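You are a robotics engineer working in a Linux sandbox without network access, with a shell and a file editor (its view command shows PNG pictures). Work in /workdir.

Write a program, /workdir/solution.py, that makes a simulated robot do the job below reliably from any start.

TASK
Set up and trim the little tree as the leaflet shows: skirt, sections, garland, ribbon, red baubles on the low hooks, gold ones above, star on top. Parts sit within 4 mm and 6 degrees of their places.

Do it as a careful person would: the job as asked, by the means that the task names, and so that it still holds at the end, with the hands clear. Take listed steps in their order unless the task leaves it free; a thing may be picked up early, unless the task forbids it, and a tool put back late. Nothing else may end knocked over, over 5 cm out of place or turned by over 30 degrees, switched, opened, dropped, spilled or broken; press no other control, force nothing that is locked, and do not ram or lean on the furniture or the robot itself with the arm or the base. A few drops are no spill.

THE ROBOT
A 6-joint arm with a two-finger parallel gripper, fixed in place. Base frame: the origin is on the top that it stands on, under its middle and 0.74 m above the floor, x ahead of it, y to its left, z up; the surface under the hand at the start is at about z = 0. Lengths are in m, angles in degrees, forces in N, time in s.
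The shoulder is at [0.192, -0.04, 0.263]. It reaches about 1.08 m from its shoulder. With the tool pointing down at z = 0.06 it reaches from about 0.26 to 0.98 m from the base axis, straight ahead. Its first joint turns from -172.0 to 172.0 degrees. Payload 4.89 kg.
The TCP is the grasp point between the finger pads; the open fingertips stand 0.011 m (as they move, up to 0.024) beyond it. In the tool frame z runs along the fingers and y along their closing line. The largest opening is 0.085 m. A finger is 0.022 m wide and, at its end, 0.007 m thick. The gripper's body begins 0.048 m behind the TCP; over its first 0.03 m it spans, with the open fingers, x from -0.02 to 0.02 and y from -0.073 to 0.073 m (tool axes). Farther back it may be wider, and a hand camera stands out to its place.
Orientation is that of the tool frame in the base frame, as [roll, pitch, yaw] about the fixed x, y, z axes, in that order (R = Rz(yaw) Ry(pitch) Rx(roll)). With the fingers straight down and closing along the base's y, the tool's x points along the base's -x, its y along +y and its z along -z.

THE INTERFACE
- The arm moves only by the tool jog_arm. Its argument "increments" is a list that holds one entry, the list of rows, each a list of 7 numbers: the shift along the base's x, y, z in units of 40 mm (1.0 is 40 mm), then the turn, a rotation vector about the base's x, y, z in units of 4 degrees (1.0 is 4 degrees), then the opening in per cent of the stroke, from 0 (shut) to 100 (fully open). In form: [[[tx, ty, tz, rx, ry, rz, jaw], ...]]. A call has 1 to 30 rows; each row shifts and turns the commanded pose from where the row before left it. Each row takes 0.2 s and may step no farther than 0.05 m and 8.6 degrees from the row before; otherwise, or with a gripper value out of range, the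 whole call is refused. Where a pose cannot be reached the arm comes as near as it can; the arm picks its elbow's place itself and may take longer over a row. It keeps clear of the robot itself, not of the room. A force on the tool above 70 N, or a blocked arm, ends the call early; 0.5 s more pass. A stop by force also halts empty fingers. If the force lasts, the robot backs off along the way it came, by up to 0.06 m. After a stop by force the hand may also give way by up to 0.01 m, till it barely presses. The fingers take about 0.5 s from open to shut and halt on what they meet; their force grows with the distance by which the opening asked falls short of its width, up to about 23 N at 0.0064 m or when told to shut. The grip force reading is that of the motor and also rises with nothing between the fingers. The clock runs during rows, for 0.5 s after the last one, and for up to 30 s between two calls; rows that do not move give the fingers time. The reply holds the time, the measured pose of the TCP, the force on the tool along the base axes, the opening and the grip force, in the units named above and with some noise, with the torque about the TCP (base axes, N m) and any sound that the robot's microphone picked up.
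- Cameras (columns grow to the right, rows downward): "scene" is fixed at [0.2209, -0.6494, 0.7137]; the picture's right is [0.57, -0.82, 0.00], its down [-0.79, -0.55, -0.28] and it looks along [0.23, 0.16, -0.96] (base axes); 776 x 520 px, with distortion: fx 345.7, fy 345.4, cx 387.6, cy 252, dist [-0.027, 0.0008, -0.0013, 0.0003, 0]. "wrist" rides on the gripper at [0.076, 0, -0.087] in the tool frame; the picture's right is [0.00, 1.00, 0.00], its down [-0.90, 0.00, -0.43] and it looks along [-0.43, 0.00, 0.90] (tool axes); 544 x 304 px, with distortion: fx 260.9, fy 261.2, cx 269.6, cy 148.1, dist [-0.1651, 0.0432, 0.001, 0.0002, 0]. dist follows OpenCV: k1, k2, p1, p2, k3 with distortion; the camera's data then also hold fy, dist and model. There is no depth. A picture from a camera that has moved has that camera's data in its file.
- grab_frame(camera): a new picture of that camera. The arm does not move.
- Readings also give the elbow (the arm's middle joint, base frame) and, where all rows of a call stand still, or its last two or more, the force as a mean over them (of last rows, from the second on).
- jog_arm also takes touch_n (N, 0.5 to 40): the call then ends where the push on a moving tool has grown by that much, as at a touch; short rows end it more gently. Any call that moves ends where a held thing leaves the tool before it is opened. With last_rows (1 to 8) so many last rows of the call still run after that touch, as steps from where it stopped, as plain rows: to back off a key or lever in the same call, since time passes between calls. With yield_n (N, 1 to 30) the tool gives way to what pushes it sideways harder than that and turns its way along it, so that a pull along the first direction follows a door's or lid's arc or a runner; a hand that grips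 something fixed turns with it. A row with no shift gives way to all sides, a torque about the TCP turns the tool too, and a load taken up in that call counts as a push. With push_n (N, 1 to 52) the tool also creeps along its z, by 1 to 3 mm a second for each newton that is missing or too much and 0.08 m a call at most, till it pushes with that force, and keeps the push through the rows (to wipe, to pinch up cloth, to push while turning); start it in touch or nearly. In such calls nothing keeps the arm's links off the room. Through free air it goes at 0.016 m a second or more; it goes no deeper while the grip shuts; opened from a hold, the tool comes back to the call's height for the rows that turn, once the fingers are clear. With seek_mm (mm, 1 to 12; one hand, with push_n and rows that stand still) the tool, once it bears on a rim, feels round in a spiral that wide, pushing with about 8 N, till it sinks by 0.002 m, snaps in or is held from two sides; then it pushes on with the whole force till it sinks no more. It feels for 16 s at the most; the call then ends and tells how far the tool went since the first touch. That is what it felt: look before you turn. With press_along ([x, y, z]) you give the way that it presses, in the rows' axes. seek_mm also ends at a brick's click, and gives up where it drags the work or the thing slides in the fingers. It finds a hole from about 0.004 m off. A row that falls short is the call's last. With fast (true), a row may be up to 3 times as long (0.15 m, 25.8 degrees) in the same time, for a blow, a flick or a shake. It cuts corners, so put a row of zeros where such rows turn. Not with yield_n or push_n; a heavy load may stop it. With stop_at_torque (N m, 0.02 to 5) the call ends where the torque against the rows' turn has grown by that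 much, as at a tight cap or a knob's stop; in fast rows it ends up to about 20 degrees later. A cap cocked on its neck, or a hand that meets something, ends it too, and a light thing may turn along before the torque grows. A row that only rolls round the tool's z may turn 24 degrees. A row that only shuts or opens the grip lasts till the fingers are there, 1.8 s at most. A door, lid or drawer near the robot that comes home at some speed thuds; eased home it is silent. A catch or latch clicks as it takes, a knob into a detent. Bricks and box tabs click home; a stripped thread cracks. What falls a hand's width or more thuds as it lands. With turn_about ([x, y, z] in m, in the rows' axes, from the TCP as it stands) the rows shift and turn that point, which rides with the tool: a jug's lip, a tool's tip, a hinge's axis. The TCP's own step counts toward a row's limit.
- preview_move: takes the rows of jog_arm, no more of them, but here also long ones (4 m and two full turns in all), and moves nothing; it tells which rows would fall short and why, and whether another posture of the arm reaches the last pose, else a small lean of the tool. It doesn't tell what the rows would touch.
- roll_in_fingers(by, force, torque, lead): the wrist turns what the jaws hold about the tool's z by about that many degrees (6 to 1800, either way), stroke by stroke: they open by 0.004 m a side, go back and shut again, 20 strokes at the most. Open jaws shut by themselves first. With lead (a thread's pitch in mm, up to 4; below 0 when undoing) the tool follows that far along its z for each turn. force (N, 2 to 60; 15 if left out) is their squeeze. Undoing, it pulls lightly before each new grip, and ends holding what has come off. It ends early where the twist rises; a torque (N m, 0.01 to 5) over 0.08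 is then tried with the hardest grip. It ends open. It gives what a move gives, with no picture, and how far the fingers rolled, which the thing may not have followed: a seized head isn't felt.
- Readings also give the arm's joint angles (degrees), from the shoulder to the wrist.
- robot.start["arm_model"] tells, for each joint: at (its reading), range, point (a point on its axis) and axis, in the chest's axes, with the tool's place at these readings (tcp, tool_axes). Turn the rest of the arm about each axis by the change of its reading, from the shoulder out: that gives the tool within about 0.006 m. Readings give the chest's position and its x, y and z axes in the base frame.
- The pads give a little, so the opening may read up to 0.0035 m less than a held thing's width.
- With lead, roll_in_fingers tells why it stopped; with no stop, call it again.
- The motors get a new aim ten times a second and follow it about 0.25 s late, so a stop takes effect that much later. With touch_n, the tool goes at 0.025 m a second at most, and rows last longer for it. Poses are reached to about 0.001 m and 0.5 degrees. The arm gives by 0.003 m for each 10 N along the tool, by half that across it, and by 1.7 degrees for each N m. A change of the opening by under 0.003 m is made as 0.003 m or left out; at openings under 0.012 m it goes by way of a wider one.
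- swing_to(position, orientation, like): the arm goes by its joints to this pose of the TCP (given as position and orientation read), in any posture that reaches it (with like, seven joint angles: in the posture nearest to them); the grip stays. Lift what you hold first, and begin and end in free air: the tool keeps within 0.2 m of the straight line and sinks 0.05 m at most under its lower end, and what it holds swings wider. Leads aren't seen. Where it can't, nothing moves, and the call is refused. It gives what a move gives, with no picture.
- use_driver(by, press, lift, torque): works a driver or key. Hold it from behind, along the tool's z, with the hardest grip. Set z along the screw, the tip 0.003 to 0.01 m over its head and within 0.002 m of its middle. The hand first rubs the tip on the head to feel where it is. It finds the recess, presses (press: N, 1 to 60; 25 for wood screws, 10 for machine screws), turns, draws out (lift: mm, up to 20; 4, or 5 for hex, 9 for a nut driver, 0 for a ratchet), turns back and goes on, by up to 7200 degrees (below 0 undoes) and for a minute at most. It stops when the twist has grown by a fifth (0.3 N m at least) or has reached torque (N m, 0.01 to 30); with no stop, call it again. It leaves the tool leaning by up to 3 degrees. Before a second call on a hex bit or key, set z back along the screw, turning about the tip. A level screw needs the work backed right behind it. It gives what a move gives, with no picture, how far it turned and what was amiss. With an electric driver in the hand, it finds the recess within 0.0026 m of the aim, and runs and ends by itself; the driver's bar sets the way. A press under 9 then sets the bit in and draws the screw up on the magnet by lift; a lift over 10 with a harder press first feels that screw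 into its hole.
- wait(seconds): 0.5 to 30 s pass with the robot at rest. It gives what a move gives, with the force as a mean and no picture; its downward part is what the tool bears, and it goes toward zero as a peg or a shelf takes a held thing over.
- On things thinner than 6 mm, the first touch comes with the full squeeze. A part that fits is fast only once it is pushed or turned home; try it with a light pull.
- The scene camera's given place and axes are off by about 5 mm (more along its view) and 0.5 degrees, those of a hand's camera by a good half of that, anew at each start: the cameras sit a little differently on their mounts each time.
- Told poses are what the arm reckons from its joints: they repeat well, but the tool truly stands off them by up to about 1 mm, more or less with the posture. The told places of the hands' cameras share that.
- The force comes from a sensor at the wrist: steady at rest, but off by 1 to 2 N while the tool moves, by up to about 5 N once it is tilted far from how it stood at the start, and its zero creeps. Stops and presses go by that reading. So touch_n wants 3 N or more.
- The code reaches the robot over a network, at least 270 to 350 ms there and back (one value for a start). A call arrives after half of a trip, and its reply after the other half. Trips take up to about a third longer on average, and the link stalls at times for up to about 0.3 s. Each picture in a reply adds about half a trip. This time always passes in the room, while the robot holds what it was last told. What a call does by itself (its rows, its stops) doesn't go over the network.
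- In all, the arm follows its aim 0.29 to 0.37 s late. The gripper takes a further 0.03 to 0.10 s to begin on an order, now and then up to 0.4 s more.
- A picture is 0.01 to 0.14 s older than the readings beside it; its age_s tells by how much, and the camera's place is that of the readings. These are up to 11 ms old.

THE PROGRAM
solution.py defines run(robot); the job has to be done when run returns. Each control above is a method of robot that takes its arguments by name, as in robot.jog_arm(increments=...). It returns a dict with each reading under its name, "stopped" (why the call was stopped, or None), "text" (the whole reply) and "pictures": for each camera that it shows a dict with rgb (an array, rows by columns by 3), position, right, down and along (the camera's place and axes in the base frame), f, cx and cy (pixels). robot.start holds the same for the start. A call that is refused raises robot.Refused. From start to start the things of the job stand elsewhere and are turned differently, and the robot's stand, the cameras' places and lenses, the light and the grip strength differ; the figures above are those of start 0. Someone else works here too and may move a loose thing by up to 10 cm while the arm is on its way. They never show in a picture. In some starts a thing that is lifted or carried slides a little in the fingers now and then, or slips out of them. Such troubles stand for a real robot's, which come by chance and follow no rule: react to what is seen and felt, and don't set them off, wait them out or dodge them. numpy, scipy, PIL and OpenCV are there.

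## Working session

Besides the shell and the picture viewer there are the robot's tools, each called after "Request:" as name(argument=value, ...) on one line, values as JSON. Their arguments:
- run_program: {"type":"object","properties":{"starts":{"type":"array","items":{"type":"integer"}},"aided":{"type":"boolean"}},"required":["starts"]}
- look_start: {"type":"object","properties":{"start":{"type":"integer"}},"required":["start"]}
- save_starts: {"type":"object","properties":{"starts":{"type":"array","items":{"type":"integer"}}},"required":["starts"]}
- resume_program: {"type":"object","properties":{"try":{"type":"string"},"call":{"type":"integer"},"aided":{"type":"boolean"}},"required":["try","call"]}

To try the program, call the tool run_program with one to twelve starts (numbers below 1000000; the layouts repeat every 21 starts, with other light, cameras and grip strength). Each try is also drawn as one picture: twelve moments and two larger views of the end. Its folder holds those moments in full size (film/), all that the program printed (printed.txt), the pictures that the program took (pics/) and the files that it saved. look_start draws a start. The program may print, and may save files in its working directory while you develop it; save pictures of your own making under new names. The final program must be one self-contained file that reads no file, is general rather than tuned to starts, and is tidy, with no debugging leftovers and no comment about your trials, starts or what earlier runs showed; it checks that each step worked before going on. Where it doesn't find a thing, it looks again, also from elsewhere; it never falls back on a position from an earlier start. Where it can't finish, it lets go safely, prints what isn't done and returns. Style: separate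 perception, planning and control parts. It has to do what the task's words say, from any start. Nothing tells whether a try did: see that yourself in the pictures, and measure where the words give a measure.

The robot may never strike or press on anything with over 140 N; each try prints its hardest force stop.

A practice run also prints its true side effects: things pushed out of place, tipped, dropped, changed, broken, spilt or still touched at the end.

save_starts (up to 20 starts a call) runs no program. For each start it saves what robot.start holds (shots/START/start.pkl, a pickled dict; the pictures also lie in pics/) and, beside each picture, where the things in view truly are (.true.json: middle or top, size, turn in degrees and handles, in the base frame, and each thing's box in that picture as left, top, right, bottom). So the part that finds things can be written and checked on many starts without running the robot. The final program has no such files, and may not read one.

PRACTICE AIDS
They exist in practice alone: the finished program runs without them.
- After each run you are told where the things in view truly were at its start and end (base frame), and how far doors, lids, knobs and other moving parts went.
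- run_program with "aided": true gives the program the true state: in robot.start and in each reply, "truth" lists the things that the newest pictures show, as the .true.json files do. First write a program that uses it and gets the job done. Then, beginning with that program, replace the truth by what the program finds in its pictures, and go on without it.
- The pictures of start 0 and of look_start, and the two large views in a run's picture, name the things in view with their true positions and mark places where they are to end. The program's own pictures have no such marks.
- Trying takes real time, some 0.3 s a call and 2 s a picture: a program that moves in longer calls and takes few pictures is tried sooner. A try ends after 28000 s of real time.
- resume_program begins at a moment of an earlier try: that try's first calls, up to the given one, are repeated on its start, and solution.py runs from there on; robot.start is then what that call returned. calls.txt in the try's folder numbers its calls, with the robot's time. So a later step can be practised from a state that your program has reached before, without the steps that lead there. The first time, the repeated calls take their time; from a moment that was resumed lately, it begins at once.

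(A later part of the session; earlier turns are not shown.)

```bash
cd /workdir && cat src/30_plan.py src/35_grips.py
```

```text
# ======================================================================================
# Planning
# ======================================================================================

def solve_arm(p, R):
    """Joint angles and link points for many hand poses; NaN where a pose is out of reach."""
    z = R[:, :, 2]
    wrist = p - TOOL_LENGTH * z
    w = wrist - SHOULDER
    with np.errstate(invalid="ignore"):
        q1 = np.arctan2(w[:, 1], w[:, 0]) - np.arcsin(WRIST_OFFSET / np.hypot(w[:, 0], w[:, 1]))
        out, side = heading(np.degrees(q1)), heading(np.degrees(q1) + 90)
        q5 = np.arccos(np.sum(z * side, 1))
        slope = np.arctan2(np.sum(z * out, 1), z[:, 2]) % (2 * np.pi) - np.pi / 2
        link = np.sin(slope)[:, None] * out + np.cos(slope)[:, None] * UP
        reach, rise = np.sum((w - WRIST_LINK * link) * out, 1), (w - WRIST_LINK * link)[:, 2]
        q3 = np.arccos((reach ** 2 + rise ** 2 - UPPER_ARM ** 2 - FOREARM ** 2) / (2 * UPPER_ARM * FOREARM))
    q2 = np.arctan2(reach, rise) - np.arctan2(FOREARM * np.sin(q3), UPPER_ARM + FOREARM * np.cos(q3))
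    q6 = np.arctan2(np.sum(np.cross(-link, R[:, :, 0]) * z, 1), np.sum(-link * R[:, :, 0], 1))
    angles = np.degrees(np.stack([q1, q2, q3, q2 + q3 - slope + np.pi / 2, q5, q6], 1))
    elbow = SHOULDER + UPPER_ARM * (np.sin(q2)[:, None] * out + np.cos(q2)[:, None] * UP)
    return angles, (wrist, link, side, elbow)


def arm_spheres(wrist, link, side, elbow):
    """Spheres (poses, spheres, 4) round the wrist links, and round the forearm and upper arm."""
    def chain(a, b, r0, r1, n):
        t = np.linspace(0, 1, n)[None, :, None]
        return np.concatenate([a[:, None] * (1 - t) + b[:, None] * t,
                               np.broadcast_to(r0 + (r1 - r0) * t, (len(a), n, 1))], 2)
    knee = wrist - WRIST_LINK * link
    near = [chain(wrist, knee - 0.02 * link, 0.044, 0.044, 4), chain(knee, knee - 0.15 * side, 0.044, 0.044, 5)]
    far = [chain(knee - 0.127 * side, elbow, 0.042, 0.052, 11),
           chain(elbow + 0.14 * side, SHOULDER + 0.14 * side, 0.074, 0.078, 9)]
    return np.concatenate(near, 1), np.concatenate(far, 1)


def clears_mast(wrist, link, side, elbow):
    end = wrist - WRIST_LINK * link - 0.127 * side
    return np.all([np.linalg.norm((end + t * (elbow - end))[:, :2] - MAST, axis=1) > keep for t, keep in MAST_GUARDS], 0)


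def hand_spheres(gap):
    """Spheres in the tool frame round the fingers, and round the rest of the hand."""
    g, tip = gap / 2, fingertip(gap)
    fingers, body = [], []
    for s in (-1, 1):
        for x in (-1, 1):
            fingers += [(0.0078 * x, s * (g + 0.0035), tip - 0.003 - 0.009 * k, 0.0036) for k in range(4)]
            fingers += [(0.004 * x, s * (g + 0.008), tip - back, 0.0047) for back in (0.012, 0.022, 0.032)]
            fingers += [(0.011 * x, s * (g + 0.008), tip - 0.046, 0.0085),
                        (0.005 * x, s * (g + 0.024), tip - 0.048, 0.008)]
        joint, driver = np.array([g + 0.024, tip - 0.048]), np.array([0.061, -0.072 - 0.25 * g])
        for t in (0.33, 0.67, 1.0):
            y, z = joint + t * (driver - joint)
            body.append((0, s * y, z, 0.012))
        body += [(0, s * 0.018, -0.07, 0.022), (0, s * 0.018, -0.09, 0.025),
                 (-0.042, s * 0.008, -0.094, 0.016), (-0.042, s * 0.008, -0.11, 0.016)]
    body += [(0, 0, -z, 0.04) for z in np.arange(0.13, 0.28, 0.028)]
    body += [(0.082, 0, -0.099, 0.021), (0.055, 0, -0.115, 0.014)]
    return np.array(fingers), np.array(body)


def part_spheres(kind):
    """Spheres in a part's own frame that cover it while it is carried."""
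    shape, spheres = KINDS[kind], []
    for r0, z0, r1, z1, thick in shape.outline:
        for t in (0.0, 0.5, 1.0):
            r, z = r0 + t * (r1 - r0), z0 + t * (z1 - z0)
            spheres += [(*(r * heading(a) + z * UP), thick) for a in np.linspace(0, 360, 1 + int(r * 200), False)]
    return np.array(spheres + part_extras(kind))


def load_spheres(kind, held):
    """The same in the tool frame, for a part in the hand."""
    return placed_spheres(part_spheres(kind), *stacked([held]))[0]


@cache
def part_extras(kind):
    """Spheres round those features of a part that are not round about its axis."""
    shape = KINDS[kind]
    if shape.hook:
        wire = ((shape.hook - 0.008, 0.008), (shape.hook, HOOK_NOTCH_Z), (shape.hook + 0.011, 0.011))
        return [(*(r * heading(a) + z * UP), 0.003) for a in (0, 90, 180, 270) for r, z in wire]
    if kind in BAUBLES:
        return [(LOOP_RADIUS * np.cos(a), 0, LOOP_Z + LOOP_RADIUS * np.sin(a), 0.002) for a in np.arange(8) * np.pi / 4]
    if kind == "star":
        return [(r * np.sin(a), 0, STAR_CENTRE + r * np.cos(a), thick)
                for a in np.arange(5) * 2 * np.pi / 5 for r, thick in ((0.028, 0.002), (0.017, 0.005))]
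    return []


class Obstacles:
    """Distances, up to FAR, from spheres to the table, the robot's stand, the leaflet, the tray and the parts."""
    FAR = 0.05

    def __init__(self, parts, tray=None, leaflet=None, ground=0.0):
        self.ground = ground
        self.boxes = [(upright([0.015, -0.04, 0.083]), np.array([0.141, 0.176, 0.023]))]
        if tray is not None:
            self.boxes.append((tray.raised(TRAY_HALF[2]), TRAY_HALF))
        if leaflet is not None:
            sheet = leaflet @ Frame(np.zeros(3), turn([0, -LEAFLET_LEAN, 0])) @ upright([-0.02, 0, LEAFLET_HEIGHT / 2])
            self.boxes.append((sheet, np.array([0.025, LEAFLET_WIDTH / 2 + 0.015, LEAFLET_HEIGHT / 2 + 0.003])))
        self.parts = [part for part in parts if part.frame is not None]

    def clearance(self, spheres):
        """Least distance for each pose, given spheres as (poses, spheres, 4)."""
        points, radii = spheres[..., :3].reshape(-1, 3), spheres[..., 3].ravel()
        best = points[:, 2].copy()
        for frame, half in self.boxes:
            d = np.abs((points - frame.p) @ frame.R) - half
            outside = np.maximum(d, 0)
            best = np.minimum(best, np.sqrt(np.einsum("ij,ij->i", outside, outside)) + np.minimum(d.max(1), 0))
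        best = np.minimum(best, np.linalg.norm(points[:, :2] - MAST, axis=1) - MAST_RADIUS)
        room = np.minimum((best - radii).reshape(spheres.shape[:2]).min(1), self.FAR)
        return np.minimum.reduce([room] + [part_clearance(part, spheres) for part in self.parts])


def part_clearance(part, spheres):
    """Least distance from one part for each pose, given spheres as (poses, spheres, 4)."""
    strokes, extras = np.array(part.shape.outline), np.array(part_extras(part.kind)).reshape(-1, 4)
    size = max(np.hypot(strokes[:, 0:4:2], strokes[:, 1:4:2]).max(), np.linalg.norm(extras[:, :3], axis=1).max(initial=0))
    offsets = spheres[..., :3] - part.frame.p
    near = np.einsum("nki,nki->nk", offsets, offsets) < (size + spheres[..., 3] + Obstacles.FAR) ** 2
    local = offsets[near] @ part.frame.R
    r, z = np.hypot(local[:, 0], local[:, 1]), local[:, 2]
    best = (pair_distances(local, extras[:, :3]) - extras[:, 3]).min(1, initial=1.0)
    for r0, z0, r1, z1, thick in strokes:
        dr, dz = r1 - r0, z1 - z0
        t = np.clip(((r - r0) * dr + (z - z0) * dz) / (dr * dr + dz * dz + 1e-12), 0, 1)
        best = np.minimum(best, np.hypot(r - r0 - t * dr, z - z0 - t * dz) - thick)
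    distances = np.full(near.shape, Obstacles.FAR)
    distances[near] = best - spheres[..., 3][near]
    return distances.min(1)


def pair_distances(a, b):
    squares = np.sum(a * a, -1)[..., :, None] + np.sum(b * b, -1)[..., None, :] - 2 * a @ np.swapaxes(b, -1, -2)
    return np.sqrt(np.maximum(squares, 0))


def stacked(poses):
    return np.array([f.p for f in poses]), np.array([f.R for f in poses])


def placed_spheres(spheres, p, R):
    centres = spheres[:, :3] @ np.swapaxes(R, 1, 2) + p[:, None]
    return np.concatenate([centres, np.broadcast_to(spheres[:, 3:], (len(p), len(spheres), 1))], 2)


def clearances(poses, gap, obstacles, load=None):
    """For each hand pose the least distance of robot and load from everything; -1 if out of reach."""
    p, R = stacked(poses)
    angles, links = solve_arm(p, R)
    good = np.all((angles > JOINT_LOW) & (angles < JOINT_HIGH), 1) & clears_mast(*links)
    result = np.full(len(poses), -1.0)
    if not good.any():
        return result
    p, R = p[good], R[good]
    near, far = arm_spheres(*(link[good] for link in links))
    tips, body = hand_spheres(gap)
    hand = placed_spheres(np.vstack([body, tips] + ([] if load is None else [load])), p, R)
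    column = np.broadcast_to([[*SHOULDER[:2], z, 0.075] for z in (0.12, 0.17, 0.22, 0.28)], (len(p), 4, 4))
    own = np.concatenate([far, column], 1)
    bulk = np.delete(hand, np.s_[len(body):len(body) + len(tips)], 1)
    to_self = pair_distances(bulk[..., :3], own[..., :3]) - bulk[..., 3:] - own[:, None, :, 3]
    arm_margin = 0.01
    result[good] = np.minimum.reduce([obstacles.clearance(hand), (hand[..., 2] - hand[..., 3]).min(1) - obstacles.ground,
                                      obstacles.clearance(np.concatenate([near, far], 1)) - arm_margin,
                                      to_self.min((1, 2)) - arm_margin])
    return result


def straight(a, b, step=0.01, angle=3.0):
    """Poses along the straight way from a (left out) to b."""
    spin_by = Rotation.from_matrix(b.R @ a.R.T).as_rotvec(degrees=True)
    n = int(np.ceil(max(np.linalg.norm(b.p - a.p) / step, np.linalg.norm(spin_by) / angle, 1)))
    t = np.arange(1, n + 1)[:, None] / n
    return [Frame(p, R @ a.R) for p, R in zip(a.p + t * (b.p - a.p), turn(t * spin_by))]


def polar(pose):
    """A hand pose as radius, azimuth, height, yaw from the azimuth, lean and roll."""
    yaw, lean, roll = hand_angles(pose)
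    wrist = pose.p - TOOL_LENGTH * pose.R[:, 2] - SHOULDER
    forbidden = bearing(wrist) - np.degrees(np.arcsin(min(1, WRIST_OFFSET / np.hypot(*wrist[:2]))))
    azimuth = bearing(pose.p - SHOULDER)
    return np.array([np.hypot(*(pose.p - SHOULDER)[:2]), azimuth, pose.p[2],
                     (yaw - forbidden) % 360 + forbidden - azimuth, lean, roll])


def polar_way(nodes):
    steps = []
    for a, b in zip(nodes, nodes[1:]):
        d = np.abs(b - a)
        length = np.linalg.norm([d[0], np.radians(d[1]) * max(a[0], b[0]), d[2]])
        n = int(np.ceil(max(length / 0.012, (d[1] + d[3]) / 6, d[4] / 5, d[5] / 5)))
        steps += [a + (b - a) * k / n for k in range(1, n + 1)]
    radius, azimuth, z, yaw, lean, roll = np.array(steps or nodes).T
    points = SHOULDER * [1, 1, 0] + radius[:, None] * heading(azimuth) + z[:, None] * UP
    return [Frame(p, R) for p, R in zip(points, hand_turns(azimuth + yaw, lean, roll))]


def candidate_ways(start, goal):
    """Nodes of ways from start to goal, the shortest first. They rise, swing wide or sidestep at their ends."""
    a, b = polar(start), polar(goal)
    heights = [0.0] + [z for z in np.arange(0.08, 0.56, 0.04) if z > min(a[2], b[2])]
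    rng = np.random.default_rng(0)

    def nodes(first, last, height, radius):
        over = [first.copy(), first.copy(), last.copy(), last.copy()]
        for k, node in enumerate(over):
            node[2] = max(node[2], height)
            if radius and k in (1, 2):
                node[0] = radius
        return np.array([a, first, *over, last, b])

    def sidestep(pose):
        if rng.random() < 0.5:
            return polar(pose.backed(rng.choice([0.0, 0.0, 0.03, 0.06, 0.1])))
        return polar(pose.shifted(rng.uniform(0.02, 0.09) * heading(rng.uniform(0, 360)) + rng.uniform(0, 0.02) * UP))

    def length(way):
        return np.linalg.norm(np.diff(way, axis=0)[:, :3] * [1, np.radians(a[0] + b[0]) / 2, 1], axis=1).sum()

    ways = [nodes(a, b, height, radius) for height in heights for radius in (0, 0.55)]
    ways += [nodes(sidestep(start), sidestep(goal), rng.choice(heights), rng.choice([0, 0, 0, 0.35, 0.42, 0.55, 0.7]))
             for _ in range(400)]
    return sorted(ways, key=length)


def clear_ways(start, goal, gap, obstacles, load=None):
    """Clear ways for the hand that go over or round things where they must: the roomy ones first, by length."""
    ends = clearances([start, goal], gap, obstacles, load)
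    if ends[1] <= -1:
        return

    def lack(way):
        """By how much the way comes too near to things; it may be as near as its ends are, close to them."""
        points = np.array([pose.p for pose in way])
        wanted = np.minimum(*[max(room, -0.01) - 0.002 + 0.12 * np.linalg.norm(points - end.p, axis=1)
                              for room, end in zip(ends, (start, goal))])
        room = clearances(way, gap, obstacles, load)
        short = np.minimum(wanted, 0.025) - room
        return np.inf if np.any((short > 0) & (room < 0)) else short.max()

    narrow, least = [], np.inf
    for nodes in candidate_ways(start, goal):
        way = polar_way(nodes)[:-1] + [goal]
        angles, _ = solve_arm(*stacked([start] + way))
        if not np.all(np.abs(np.diff(angles, axis=0)) < 25) or lack(way[::4]) >= least:
            continue
        short = lack(way)
        if short <= 0:
            yield way
        elif short < least:
            narrow, least = [way] + narrow, short
    yield from narrow


def viewing_poses(target, distance, yaw, lean, obstacles, loose_yaw=None):
    """Clear hand poses from which the camera sees the target above the fingers, the best first.

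    They look as nearly as they can like a hand at yaw and lean. With loose_yaw only the line of sight
    counts, and the hand rather stays near that yaw.
    """
    sight = CAMERA_AT + distance * turn([0, 6, 0]) @ CAMERA_LOOKS
    poses = [hand_pose(target, yaw + a, b) for a in np.arange(-180, 180, 15) for b in lean % 10 + np.arange(-60, 51, 10)]
    poses = [pose.shifted(-pose.R @ sight) for pose in poses]
    line_of_sight, wanted = unit(sight - CAMERA_AT), hand_pose(target, yaw, lean)

    def cost(pose):
        askew = np.degrees(np.linalg.norm((pose.R - wanted.R) @ line_of_sight))
        return askew + (0.5 * abs(wrap(pose.yaw - yaw)) if loose_yaw is None else 0.04 * abs(wrap(pose.yaw - loose_yaw)))

    return sorted((pose for pose, room in zip(poses, clearances(poses, STROKE, obstacles)) if room > 0.015), key=cost)


def effort(a, b):
    """Roughly how far the hand has to go between two poses, in metres."""
    d = polar(b) - polar(a)
    return float(np.linalg.norm(b.p - a.p) + 0.002 * (abs(d[1] + d[3]) + abs(d[4]) + abs(d[5])))


@dataclass(frozen=True)
class Grip:
    hand: Frame        # in the frame of the part
    width: float
    opening: float     # before the grip
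    release: float     # opening that lets it go
    cost: float
    sink: float = 0.0  # how far the loosened fingers have to slide down before they can open

    @property
    def held(self):
        return self.hand.inverse()


def pinch(point, yaw, lean, width, depth=0.0, roll=0.0):
    """The hand with its fingertips this deep past a point."""
    hand = Frame(np.array(point, float), turn(roll * heading(yaw)) @ hand_turns(yaw, lean, 0.0))
    return hand.backed(fingertip(width) - depth)


def dip(lean):
    """How far the corner of a leaning fingertip lies below its middle."""
    return 0.011 * abs(np.sin(np.radians(lean)))


def trunk_grips(kind):
    lowest, width, leans = {"skirt": (0.029, 0.033, (0, 15, -15)), "large": (0.058, 0.019, (0, 15, 25, 35, -20)),
                            "middle": (0.0525, 0.019, (0, 15, 25, -20)), "small": (0.076, 0.010, (0, 20, -20))}[kind]
    for lean, yaw in product(leans, np.arange(0.0, 360, 15)):
        yield Grip(pinch((lowest + dip(lean)) * UP, yaw, lean, width), width, width + 0.024, width + 0.018,
                   0.006 * abs(lean) + 0.1 * (lean < 0))


def ring_grips(kind):
    """By the wall, with the pads flat on it."""
    for lean, yaw, side in product((0, -15, 15, -25, 25, -35, 35, -45, 45), np.arange(0.0, 360, 15), (1, -1)):
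        if kind == "garland":
            point = 0.064 * heading(yaw) + (0.002 + dip(lean)) * UP
            yield Grip(pinch(point, yaw + 90 * side, lean, 0.011), 0.011, 0.03, 0.021, 0.03 * abs(lean))
        else:
            up_wall = UP * np.cos(np.radians(RIBBON_SLOPE)) - heading(yaw) * np.sin(np.radians(RIBBON_SLOPE))
            point = 0.0508 * heading(yaw) + (0.008 + dip(lean)) * up_wall
            yield Grip(pinch(point, yaw + 90 * side, lean, 0.004, roll=-side * RIBBON_SLOPE), 0.004, 0.015, 0.013, 0.006 * abs(lean))


def bauble_grips(kind):
    """By the ball, near the lower corner of the pads, with the loop between or beside the fingers."""
    for lean, askew, side in product((26, 33, 41, 49, -26, -33, -41, -49, -57, -65), (0, -15, 15, -30, 30, -45, 45), (90, -90)):
        hand = pinch(BALL_RADIUS * UP, side + askew, lean, 0.028, 0.004)
        yield Grip(hand.shifted(-0.004 * np.sign(lean) * hand.R[:, 0]), 0.028, 0.0345, 0.037,
                   0.01 * abs(askew) + 0.3 * (lean < 0) + 0.004 * abs(abs(lean) - 35))


def star_grips(kind):
    """By the sleeve: with a finger on each face of the star, or else from the front, under its points."""
    for lean, askew, side in product((15, 30, 45, 55, 65, -15, -30, -45, -55, -65), (0, -12, 12, -20, 20), (0, 180)):
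        if abs(askew) < 15 or abs(lean) > 50:
            yield Grip(pinch((0.006 + dip(lean)) * UP, side + askew, lean, 0.018), 0.018, 0.03, 0.026,
                       0.004 * abs(lean - 20) + 0.03 * abs(askew))
    for side in (90, -90):
        yield Grip(pinch(0.0125 * UP, side, -68, 0.018, 0.003), 0.018, 0.026, 0.028, 1.5, 0.007)


@cache
def grips_for(kind):
    maker = ring_grips if kind in RINGS else bauble_grips if kind in BAUBLES else star_grips if kind == "star" else trunk_grips
    return list(maker(kind))


def hook_notch(section, k):
    """The notch of a section's hook, and the level direction in which the hook points."""
    return section.frame(section.shape.hook * heading(90 * k) + HOOK_NOTCH_Z * UP), heading(section.frame.yaw + 90 * k)


def hanging_entries(section, k):
    """Ways of a bauble on to a hook: its loop goes over the tip, inwards, and down into the notch."""
    notch, out = hook_notch(section, k)
    tip = notch + HOOK_TIP_OUT * out + (HOOK_TIP_Z - HOOK_NOTCH_Z) * UP
    centres = [tip + 0.018 * out, tip + 0.002 * out, notch + 0.001 * UP, notch - 0.007 * UP]
    return [[upright(c - LOOP_Z * UP, bearing(out) + side) for c in centres] for side in (90, -90)]


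def hung_frame(section, k):
    return hanging_entries(section, k)[0][-1].raised(-0.0015)


def stacking_entries(kind, tree):
    """Ways of a part down the tree's axis, one for each turn that it may have there."""
    shape = KINDS[kind]
    above, rest = (0.075, 0.005) if kind in RINGS else (shape.sleeve + (0.035 if kind == "skirt" else 0.012), 0.0)
    yaws = np.arange(0, 360, 90 if shape.period >= 90 else 15)
    return [[tree @ upright((shape.seat + z) * UP, yaw) for z in (above, (above + rest) / 2, rest)] for yaw in yaws]


APPROACH = 0.045


def risk(room):
    """What a clearance costs: nothing when it is ample, without limit when things overlap."""
    return np.where(room < -0.003, np.inf, 2 * np.exp(-np.maximum(room, -0.003) / 0.004) + np.exp(-np.abs(room) / 0.02))


def leaving_poses(kind, hand):
    """The way on which the hand takes a part from where it rests."""
    if kind in BAUBLES:
        return [hand.raised(0.009), hand.raised(0.009).backed(0.025)]
    return [hand.raised(0.008), hand.raised(0.03 if kind == "star" else 0.02)]


def placing_poses(entry, held):
    """The hand's way in with a part, and its way out again."""
    hands = [frame @ held.inverse() for frame in entry]
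    return hands + [hands[-1].backed(APPROACH / 2), hands[-1].backed(APPROACH)]


def rooms(groups, gap, obstacles, spots=(), loads=None):
    """The least clearance in each of several equally long groups of hand poses.

    Column 0 is that from the obstacles; one more column follows for each of the parts in spots.
    """
    poses = [pose for group in groups for pose in group]
    columns = [clearances(poses, gap, obstacles)]
    if spots:
        hand = placed_spheres(np.vstack(hand_spheres(gap)), *stacked(poses))
        columns += [part_clearance(spot, hand) for spot in spots]
    least = np.stack(columns, 1).reshape(len(groups), -1, len(columns)).min(1)
    if loads is not None:
        least = np.minimum(least, np.stack([obstacles.clearance(loads)] + [part_clearance(s, loads) for s in spots], 1))
    return least


def taking_rooms(part, grips, obstacles, spots=()):
    hands = [part.frame @ grip.hand for grip in grips]
    groups = [[hand.backed(APPROACH), hand.backed(APPROACH / 2), hand] + leaving_poses(part.kind, hand) for hand in hands]
    loads = placed_spheres(part_spheres(part.kind), *stacked([g[-1] @ grip.held for g, grip in zip(groups, grips)]))
    return rooms(groups, grips[0].opening, obstacles, spots, loads)


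def placing_costs(entries, held, release, obstacles):
    return risk(rooms([placing_poses(entry, held) for entry in entries], release, obstacles)[:, 0])


def rank_entries(entries, held, release, obstacles, hand):
    """Those entries that are clear, the roomiest and the nearest to the hand first."""
    costs = placing_costs(entries, held, release, obstacles) + [0.1 * effort(hand, entry[0] @ held.inverse()) for entry in entries]
    return [entries[k] for k in np.argsort(costs) if np.isfinite(costs[k])]


def eased_entries(entries, held, grip, obstacles):
    """Clear entries for a bauble that sits aslant in the hand. Where room is short, it goes on its hook aslant."""
    slant = Rotation.from_matrix(grip.held.R.T @ held.R).as_rotvec(degrees=True)
    top, ranked = upright((LOOP_Z + LOOP_RADIUS) * UP), []
    for share, entry in product((0.0, 0.3, 0.6, 1.0), entries):
        entry = [frame @ top @ Frame(np.zeros(3), turn(share * slant)) @ top.inverse() for frame in entry]
        ranked.append((placing_costs([entry], held, grip.release, obstacles)[0] + 0.1 * share * np.linalg.norm(slant), entry))
    return [entry for cost, entry in sorted(ranked, key=lambda item: item[0]) if np.isfinite(cost)]


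def rank_grips(part, entries, obstacles, count=6):
    """The best grips for a part: the hand is clear both where it takes it and where it sets it."""
    grips = grips_for(part.kind)
    costs = risk(taking_rooms(part, grips, obstacles)[:, 0]) + [grip.cost for grip in grips]
    ranked = []
    for k in np.argsort(costs):
        if np.isinf(costs[k]) or (len(ranked) >= count and costs[k] > ranked[count - 1][0]):
            break
        cost = costs[k] + placing_costs(entries, grips[k].held, grips[k].release, obstacles).min()
        if np.isfinite(cost):
            ranked = sorted(ranked + [(cost, grips[k])], key=lambda item: item[0])
    return [grip for _, grip in ranked[:count]]


def plan_hanging(baubles, section, hooks, obstacles):
    """The choices of bauble and hook to go on with, each after the cost of hanging them all.

    The obstacles leave these baubles out.
    """
    grips = grips_for(baubles[0].kind)
    entries = [hanging_entries(section, k) for k in hooks]
    spots = baubles + [Part("", baubles[0].kind, pair[0][-1]) for pair in entries]
    taking = [taking_rooms(bauble, grips, obstacles, spots) for bauble in baubles]
    hanging = [rooms([placing_poses(pair[int(grip.hand.R[1, 2] < 0)], grip.held) for grip in grips],
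                     grips[0].release, obstacles, spots) for pair in entries]
    own = np.array([grip.cost for grip in grips])

    @cache
    def options(left, free):
        found = []
        for b, h in product(left, free):
            present = [0] + [1 + k for k in left - {b}] + [1 + len(baubles) + k for k in range(len(hooks)) if k not in free]
            cost = np.min(own + risk(taking[b][:, present].min(1)) + risk(hanging[h][:, present].min(1)))
            later = options(left - {b}, free - {h})
            found.append((1.001 * min(cost, 50.0) + (later[0][0] if later else 0), b, h))
        return sorted(found)

    return [(cost, baubles[b], hooks[h]) for cost, b, h in options(frozenset(range(len(baubles))), frozenset(range(len(hooks))))]


def trimming_cost(tree, parts, tray, leaflet):
    """How hard it will be to hang all baubles on the tree if it stands and is turned like this."""
    built = {kind: Part(kind, kind, tree.raised(KINDS[kind].seat)) for kind in ("skirt",) + SECTIONS + RINGS}
    total = 0.0
    for kind, waiting in (("red", ("gold", "star")), ("gold", ("star",))):
        others = list(built.values()) + [part for part in parts if part.kind in waiting]
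        if kind == "gold":
            others += [Part("", "red", hung_frame(built["large"], k)) for k in range(4)]
        baubles = [part for part in parts if part.kind == kind and part.frame is not None]
        if baubles:
            total += plan_hanging(baubles, built[TIER[kind]], range(4), Obstacles(others, tray, leaflet))[0][0]
    return total
```

```bash
cd /workdir && cat src/40_arm.py src/50_worker.py src/55_job.py
```

```text
# ======================================================================================
# Control
# ======================================================================================

class Failure(Exception):
    """A step did not work as planned."""


class Arm:
    """Turns ways and grips into the robot's calls and keeps its newest readings."""

    def __init__(self, robot):
        self.robot = robot
        self.reading = robot.start
        self.opening = min(self.gap, STROKE)
        self.aim = self.pose

    @property
    def pose(self):
        R = Rotation.from_euler("xyz", self.reading["orientation"], degrees=True).as_matrix()
        return Frame(np.array(self.reading["position"], float), R)

    @property
    def gap(self):
        return float(self.reading["finger_gap"])

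    @property
    def force(self):
        return np.array(self.reading["wrist_force"], float)

    def rows(self, poses):
        rows = []
        for last, pose in zip([self.aim] + poses, poses):
            spin_by = Rotation.from_matrix(pose.R @ last.R.T).as_rotvec(degrees=True)
            rows.append([float(v) for v in (*((pose.p - last.p) / 0.04), *(spin_by / 4), 100 * self.opening / STROKE)])
        return rows

    def can_follow(self, way, then=()):
        """Whether the robot itself finds a way, and the poses that follow it, to be in its reach."""
        poses = [way[k] for k in np.unique(np.linspace(0, len(way) - 1, 30 - len(then)).round().astype(int))]
        try:
            return "fall short" not in self.robot.preview_move(increments=[self.rows(poses + list(then))])["text"]
        except self.robot.Refused:
            return False

    def jog(self, poses, **options):
        """One row for each pose. Tells whether all rows ran."""
        rows = self.rows(poses)
        for first in range(0, len(rows), 30):
            self.reading = self.robot.jog_arm(increments=[rows[first:first + 30]], **options)
            if self.reading["stopped"]:
                self.aim = self.pose
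                return False
        self.aim = poses[-1]
        return True

    def follow(self, way, step=0.04, angle=7.5):
        """Runs along a way, starting and stopping smoothly."""
        poses = [self.aim] + list(way)
        turns = Rotation.from_matrix([f.R for f in poses])
        points = np.array([f.p for f in poses])
        cost = np.maximum(np.linalg.norm(np.diff(points, axis=0), axis=1) / step,
                          np.degrees((turns[1:] * turns[:-1].inv()).magnitude()) / angle) + 1e-6
        marks = np.concatenate([[0], np.cumsum(cost)])
        n = int(np.ceil(marks[-1] + 2))
        pace = np.minimum(np.minimum(np.arange(1, n + 1), np.arange(n, 0, -1)) / 3, 1)
        at = np.minimum(np.cumsum(pace) / pace.sum(), 1) * marks[-1]
        rows = [Frame(np.array([np.interp(s, marks, points[:, k]) for k in range(3)]), R)
                for s, R in zip(at, Slerp(marks, turns)(at).as_matrix())]
        return self.jog(rows + rows[-1:])

    def reckon(self):
        """In free air the measured pose is the commanded one: this takes out what has crept in."""
        self.aim = self.pose

    def move(self, pose, step=0.02):
        return self.follow([pose], step, 5.0)

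    def feel(self, pose, force, step=0.0015):
        """Creeps straight to a pose. Tells whether it met something on the way."""
        way = straight(self.aim, pose, step)
        return not self.jog(way, touch_n=force)

    def grip(self, opening):
        self.opening = float(np.clip(opening, 0, STROKE))
        self.jog([self.aim])

    def rest(self):
        """The force on the tool at rest."""
        self.reading = self.robot.wait(seconds=0.5)
        return self.force

    def picture(self):
        return self.robot.grab_frame(camera="wrist")["pictures"]["wrist"]



class Worker:
    """Moves the hand among the things of the scene, looks at them, and takes and carries them."""
    FROM_ABOVE = -20.0         # the hand's lean at which the camera looks straight down

    def __init__(self, robot):
        self.arm = Arm(robot)
        self.scene = Scene()
        self.camera = Camera()
        self.ground = 0.0      # nothing is planned below this height
        self.carried = None    # the part in the hand
        self.grip = self.held = self.origin = None     # how it was gripped, how it sits now, and how it rested before

    # --- Moving ---

    def obstacles(self, *without):
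        parts = [part for part in self.scene.parts.values() if part is not self.carried and part not in without]
        return Obstacles(parts, self.scene.tray, self.scene.leaflet, self.ground)

    @property
    def load(self):
        return self.carried and load_spheres(self.carried.kind, self.held)

    def check_hold(self):
        """Raises a failure if the carried part has left the fingers."""
        part = self.carried
        if part and self.arm.gap < 0.002:
            part.frame, self.carried = upright((self.arm.pose @ self.held).p * [1, 1, 0]), None
            raise Failure(f"the {part.name} slipped out of the fingers")

    def go(self, way, step=0.04, angle=7.5):
        """Runs along a way through free air, and checks that the hand and its load have arrived."""
        arm = self.arm
        arrived = arm.follow(way, step, angle)
        if arrived and np.linalg.norm(arm.pose.p - way[-1].p) > 0.0012:
            arm.rest()
        arm.reckon()
        self.check_hold()
        if not arrived or np.linalg.norm(arm.pose.p - way[-1].p) > 0.003:
            raise Failure("the hand was held up on its way")

    def feel(self, pose, force):
        """Creeps to a pose till it meets something, and tells how far short of it the hand is then."""
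        self.arm.feel(pose, force)
        self.check_hold()
        return float(np.linalg.norm(self.arm.pose.p - pose.p))

    def way_to(self, goal, then=()):
        """A clear way that the robot agrees to, with the poses that are to follow it; None if there is none."""
        gap = self.arm.gap if self.carried else max(self.arm.gap, self.arm.opening)
        ways = clear_ways(self.arm.pose, goal, gap, self.obstacles(), self.load)
        return next((way for way in islice(ways, 5) if self.arm.can_follow(way, then)), None)

    def withdraw(self):
        """Takes the hand a little away from whatever it is near."""
        self.arm.reckon()
        pose = self.arm.pose
        ways = [straight(pose, end, 0.005) for end in (pose.backed(0.04), pose.raised(0.04), pose.backed(0.03).raised(0.02))]
        best = max(ways, key=lambda way: np.minimum(clearances(way, self.arm.gap, self.obstacles(), self.load), 0.01).mean())
        self.arm.feel(best[-1], 10, 0.005)
        self.arm.reckon()

    # --- Looking ---

    def look(self):
        return View(self.arm.picture(), self.arm.pose, self.arm.gap, self.camera)

    def look_at(self, target, distance, yaw=0.0, lean=FROM_ABOVE, keep_yaw=False):
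        poses = viewing_poses(np.array(target), distance, yaw, lean, self.obstacles(), None if keep_yaw else self.arm.pose.yaw)
        way = next(filter(None, map(self.way_to, poses[:24:3])), None)
        if way is None:
            raise Failure("there is no place to look from")
        self.go(way)
        return self.look()

    def overview(self, yaw, x=0.33):
        return [self.look_at([x, y, 0], 0.48, yaw, -10, True) for y in (-0.8, -0.45, -0.1)]

    def survey(self):
        """Finds the leaflet and the kit from high up, and calibrates the camera on the stand."""
        scene = self.scene
        self.go([self.arm.pose.raised(max(0.0, 0.37 - self.arm.pose.p[2]))])
        self.ground = LEAFLET_HEIGHT * np.cos(np.radians(LEAFLET_LEAN)) - 0.02
        views = []
        for yaw, x in ((180, 0.33), (90, 0.25), (-90, 0.4)):
            views += self.overview(yaw, x)
            for part in scene.parts.values():
                if part.frame is None and part.seat is None:
                    scene.spot(part, views[-3:], *EVERYWHERE)
            if scene.tray is None:
                scene.spot_tray(views[-3:], *EVERYWHERE)
            if all(part.frame is not None for part in scene.parts.values()):
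                break
        for sideways in ((-0.55, -0.75), (-0.9, -0.7, -0.5), (-0.6, -0.4, -0.2)):
            scene.leaflet = scene.leaflet or find_leaflet([self.look_at([0.05, y, 0.08], 0.5, 0, 15, True) for y in sideways])
        stand = scene.parts["stand"]
        if scene.leaflet is None or stand.frame is None:
            raise Failure("the leaflet or the stand is not to be seen")
        self.ground = 0.0
        close = [self.look_at(stand.frame.p, 0.25, yaw, 0, True) for yaw in (0, 90, 180, -120)]
        calibrate(views + close, [stand])
        for part in scene.parts.values():
            if part.frame is not None and part.seat is None:
                scene.refine(part, views + close * (part is stand))
        scene.spot_tray(views, *EVERYWHERE)

    def locate(self, part):
        """Measures a loose part from above. Where it is no longer in its place, it is sought further afield."""
        scene = self.scene
        for _ in range(4):
            if part.frame is not None:
                before = scene.tray.p if part.seat else part.frame.p
                views = [self.look_at(before, 0.26 if part.seat else 0.2 + 1.1 * part.shape.radius)]
                found = scene.spot_tray(views, before, 0.13) if part.seat else scene.spot(part, views, before, 0.13)
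                if found and np.linalg.norm((scene.tray if part.seat else part.frame).p - before) < 0.02:
                    return
                if found:
                    continue
            self.search(part)
        raise Failure(f"the {part.name} is not to be found")

    def search(self, part):
        scene = self.scene
        spot = scene.spot_tray if part.seat else lambda *where: scene.spot(part, *where)
        if part.frame is not None and spot([self.look_at(part.frame.p, 0.45)], part.frame.p, 0.25):
            return
        if not any(spot(self.overview(yaw), *EVERYWHERE) for yaw in (180, 90)):
            raise Failure(f"the {part.name} is not to be found")

    # --- Handling ---

    def choose_grip(self, part, entries):
        """A grip with which the part can be taken, carried and set in its place, and the way to it."""
        obstacles = self.obstacles(part)
        for grip in rank_grips(part, entries, obstacles, 10):
            hand = part.frame @ grip.hand
            taking = [hand] + leaving_poses(part.kind, hand)
            self.arm.opening = grip.opening
            way = self.way_to(hand.backed(APPROACH), taking)
            for entry in rank_entries(entries, grip.held, grip.release, obstacles, hand)[:3 * bool(way)]:
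                placing = placing_poses(entry, grip.held)
                carrying = next(clear_ways(taking[-1], placing[0], grip.width, obstacles, load_spheres(part.kind, grip.held)), None)
                if carrying and self.arm.can_follow(way + taking + carrying, placing):
                    return grip, way
        raise Failure(f"there is no way to grip the {part.name}")

    def take(self, part, entries):
        """Grips a part, lifts it and measures how it sits in the hand."""
        arm = self.arm
        grip, way = self.choose_grip(part, entries)
        self.go(way)
        if not self.scene.refine(part, [self.look()]):
            raise Failure(f"the {part.name} is not where it was")
        hand = part.frame @ grip.hand
        self.go([hand.backed(0.02)], 0.02, 5)
        if self.feel(hand, 5) > 0.002:
            raise Failure(f"the hand met something on its way to the {part.name}")
        arm.grip(0)
        if abs(arm.gap - grip.width) > 0.003 or arm.gap < 0.002:
            arm.grip(grip.opening)
            raise Failure(f"the fingers missed the {part.name}")
        self.carried, self.grip, self.held, self.origin = part, grip, grip.held, replace(part)
        part.seat, part.hook, part.fitted = None, None, False
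        self.go(leaving_poses(part.kind, hand), 0.01)
        self.gauge()

    def gauge(self):
        """Measures how the carried part sits in the hand."""
        view, kind = self.look(), self.carried.kind
        near, far = (measure_held(view, kind, self.held, wider) for wider in (1.0, 3.0))
        fix = far if far.hits > 1.3 * near.hits + 2 else near
        if convincing(fix, kind):
            self.held = fix.frame

    def hand_for(self, frame):
        return frame @ self.held.inverse()

    def bring(self, entries):
        """Carries the part to the start of the first of these entries that can be reached."""
        for entry in entries[:6]:
            placing = placing_poses(entry, self.held)
            way = self.way_to(placing[0], placing[1:])
            if way:
                self.go(way)
                self.gauge()
                return entry
        raise Failure(f"there is no way to carry the {self.carried.name}")

    def let_go(self):
        part, arm = self.carried, self.arm
        self.check_hold()
        part.frame, self.carried = arm.pose @ self.held, None
        if self.grip.sink and arm.pose.p[2] > 0.1:
            arm.grip(self.grip.width + 0.003)
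            arm.move(arm.aim.raised(-self.grip.sink), 0.004)
        arm.grip(self.grip.release)
        self.go([arm.aim.backed(APPROACH)], 0.008, 5)

    def put_back(self):
        """Sets the carried part down where it was taken."""
        part, origin = self.carried, self.origin
        self.bring([[origin.frame.raised(0.03), origin.frame]])
        self.feel(self.hand_for(origin.frame.raised(-0.002)), 8)
        self.let_go()
        part.frame, part.seat, part.hook = origin.frame, origin.seat, origin.hook


class Job(Worker):
    """The steps of the leaflet."""
    ORDER = ("skirt", "large", "garland", "middle", "ribbon", "small", "red", "gold", "star")
    RING_SLACK = 0.0025        # a ring that lies further off the trunk's axis is set again

    def __init__(self, robot):
        super().__init__(robot)
        self.tree_yaw = 0.0

    @property
    def tree(self):
        return upright(self.scene.parts["stand"].frame.p * [1, 1, 0], self.tree_yaw)

    def build(self):
        scene = self.scene
        self.survey()
        self.tree_yaw = min(np.arange(0, 90, 10.0), key=lambda yaw: trimming_cost(
            upright(self.tree.p, yaw), scene.parts.values(), scene.tray, scene.leaflet))
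        for kind in self.ORDER:
            self.do_step(kind)
        self.inspect()

    def do_step(self, kind):
        troubles, parts = 0, self.scene.of_kind(kind)
        while not all(part.fitted for part in parts):
            try:
                if kind in BAUBLES:
                    self.hang(kind)
                elif kind in RINGS:
                    self.lay_ring(parts[0])
                else:
                    self.stack(parts[0])
            except Failure as trouble:
                troubles += 1
                print(f"Trouble: {trouble}.")
                self.withdraw()
                if self.carried:
                    self.put_back()
                if troubles > 3:
                    raise

    def bring_to_tree(self, part):
        entries = stacking_entries(part.kind, self.tree)
        self.take(part, entries)
        return self.bring(rank_entries(entries, self.held, self.grip.release, self.obstacles(), self.arm.pose))

    def stack(self, part):
        """Slides a part on to the peg of the one below."""
        self.locate(part)
        entry = self.bring_to_tree(part)
        self.go([self.hand_for(entry[0])], 0.005, 5)
        for shift in [np.zeros(3), *(0.004 * heading(np.arange(0, 360, 60)))]:
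            seated = self.hand_for(entry[-1]).shifted(shift)
            self.go([seated.raised(part.shape.sleeve + 0.004)], 0.005, 5)
            short = self.feel(seated.raised(-0.007), 12) - 0.007
            if short < 0.01:
                break
            self.go([Frame(self.arm.pose.p + (part.shape.sleeve + 0.004 - short) * UP, seated.R)], 0.005, 5)
        else:
            raise Failure(f"the {part.name} does not slide home")
        if short < -0.0055:
            raise Failure(f"there is nothing under the {part.name}")
        self.let_go()
        part.frame = upright(self.tree(part.shape.seat * UP), part.frame.yaw)
        if not self.is_in_place(part):
            raise Failure(f"the {part.name} is not in its place")
        part.fitted = True
        if part.kind == "large":
            self.tree_yaw = part.frame.yaw

    def is_in_place(self, part):
        """Looks at a stacked part, from a second side too if need be."""
        for turned in (0, 1):
            if part.kind == "star":
                view = self.look_at(part.frame(STAR_CENTRE * UP), 0.22, part.frame.yaw + 90 + 180 * turned, 30)
            elif part.kind == "small":
                view = self.look_at(part.frame(0.03 * UP), 0.3, 180 + 90 * turned, 30)
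            else:
                view = self.look_at(part.frame.p, 0.2 + 1.1 * part.shape.radius, 90, self.FROM_ABOVE + 25 * turned)
            if self.scene.confirm(part, view):
                return True
        return False

    def lay_ring(self, part):
        """Lays a ring round the trunk, and sets it again while it lies off the middle."""
        below = self.scene.parts[BED[part.kind]]
        self.locate(part)
        aim = np.zeros(3)
        for _ in range(4):
            entry = self.bring_to_tree(part)
            seated = self.hand_for(entry[-1]).shifted(aim)
            self.go([self.hand_for(entry[0]), seated.raised(0.01)], 0.01, 5)
            self.feel(seated, 4)
            self.let_go()
            part.frame = upright(self.tree(part.shape.seat * UP), part.frame.yaw)
            view = self.look_at(part.frame.p, 0.2 + 0.9 * below.shape.radius)
            self.scene.confirm(below, view)
            if not self.scene.confirm(part, view):
                raise Failure(f"the {part.name} is not in its place")
            off = (part.frame.p - below.frame.p) * [1, 1, 0]
            if np.linalg.norm(off) < self.RING_SLACK:
                part.fitted = True
                return
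            aim = aim - 0.4 * off
        raise Failure(f"the {part.name} does not stay in the middle")

    def look_at_hook(self, section, hook):
        notch, out = hook_notch(section, hook)
        return self.look_at(notch, 0.22, bearing(out), 5)

    def hang(self, kind):
        """Hangs one more bauble of a kind."""
        scene, section = self.scene, self.scene.parts[TIER[kind]]
        loose = [part for part in scene.of_kind(kind) if not part.fitted]
        free = [k for k in range(4) if k not in [part.hook for part in scene.of_kind(kind)]]
        _, part, hook = plan_hanging(loose, section, free, self.obstacles(*loose))[0]
        if not scene.confirm(section, self.look_at_hook(section, hook)):
            raise Failure(f"the hooks of the {section.name} are not to be seen")
        self.locate(part)
        entries = hanging_entries(section, hook)
        self.take(part, entries)
        entry = self.bring(eased_entries(entries, self.held, self.grip, self.obstacles()))
        self.go([self.hand_for(frame) for frame in entry], 0.004)
        self.let_go()
        part.frame = hung_frame(section, hook)
        if not scene.confirm(part, self.look()):
            raise Failure(f"the {part.name} does not hang on its hook")
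        part.hook, part.fitted = hook, True

    def inspect(self):
        scene = self.scene
        for hook in range(4):
            notch, out = hook_notch(scene.parts["large"], hook)
            view = self.look_at(notch, 0.26, bearing(out), 30)
            for part in scene.of_kind(*BAUBLES):
                if part.frame.p @ out > notch @ out - 0.06:
                    scene.confirm(part, view)


def run(robot):
    job = Job(robot)
    try:
        job.build()
    except Failure as trouble:
        print(f"Giving up: {trouble}.")
```

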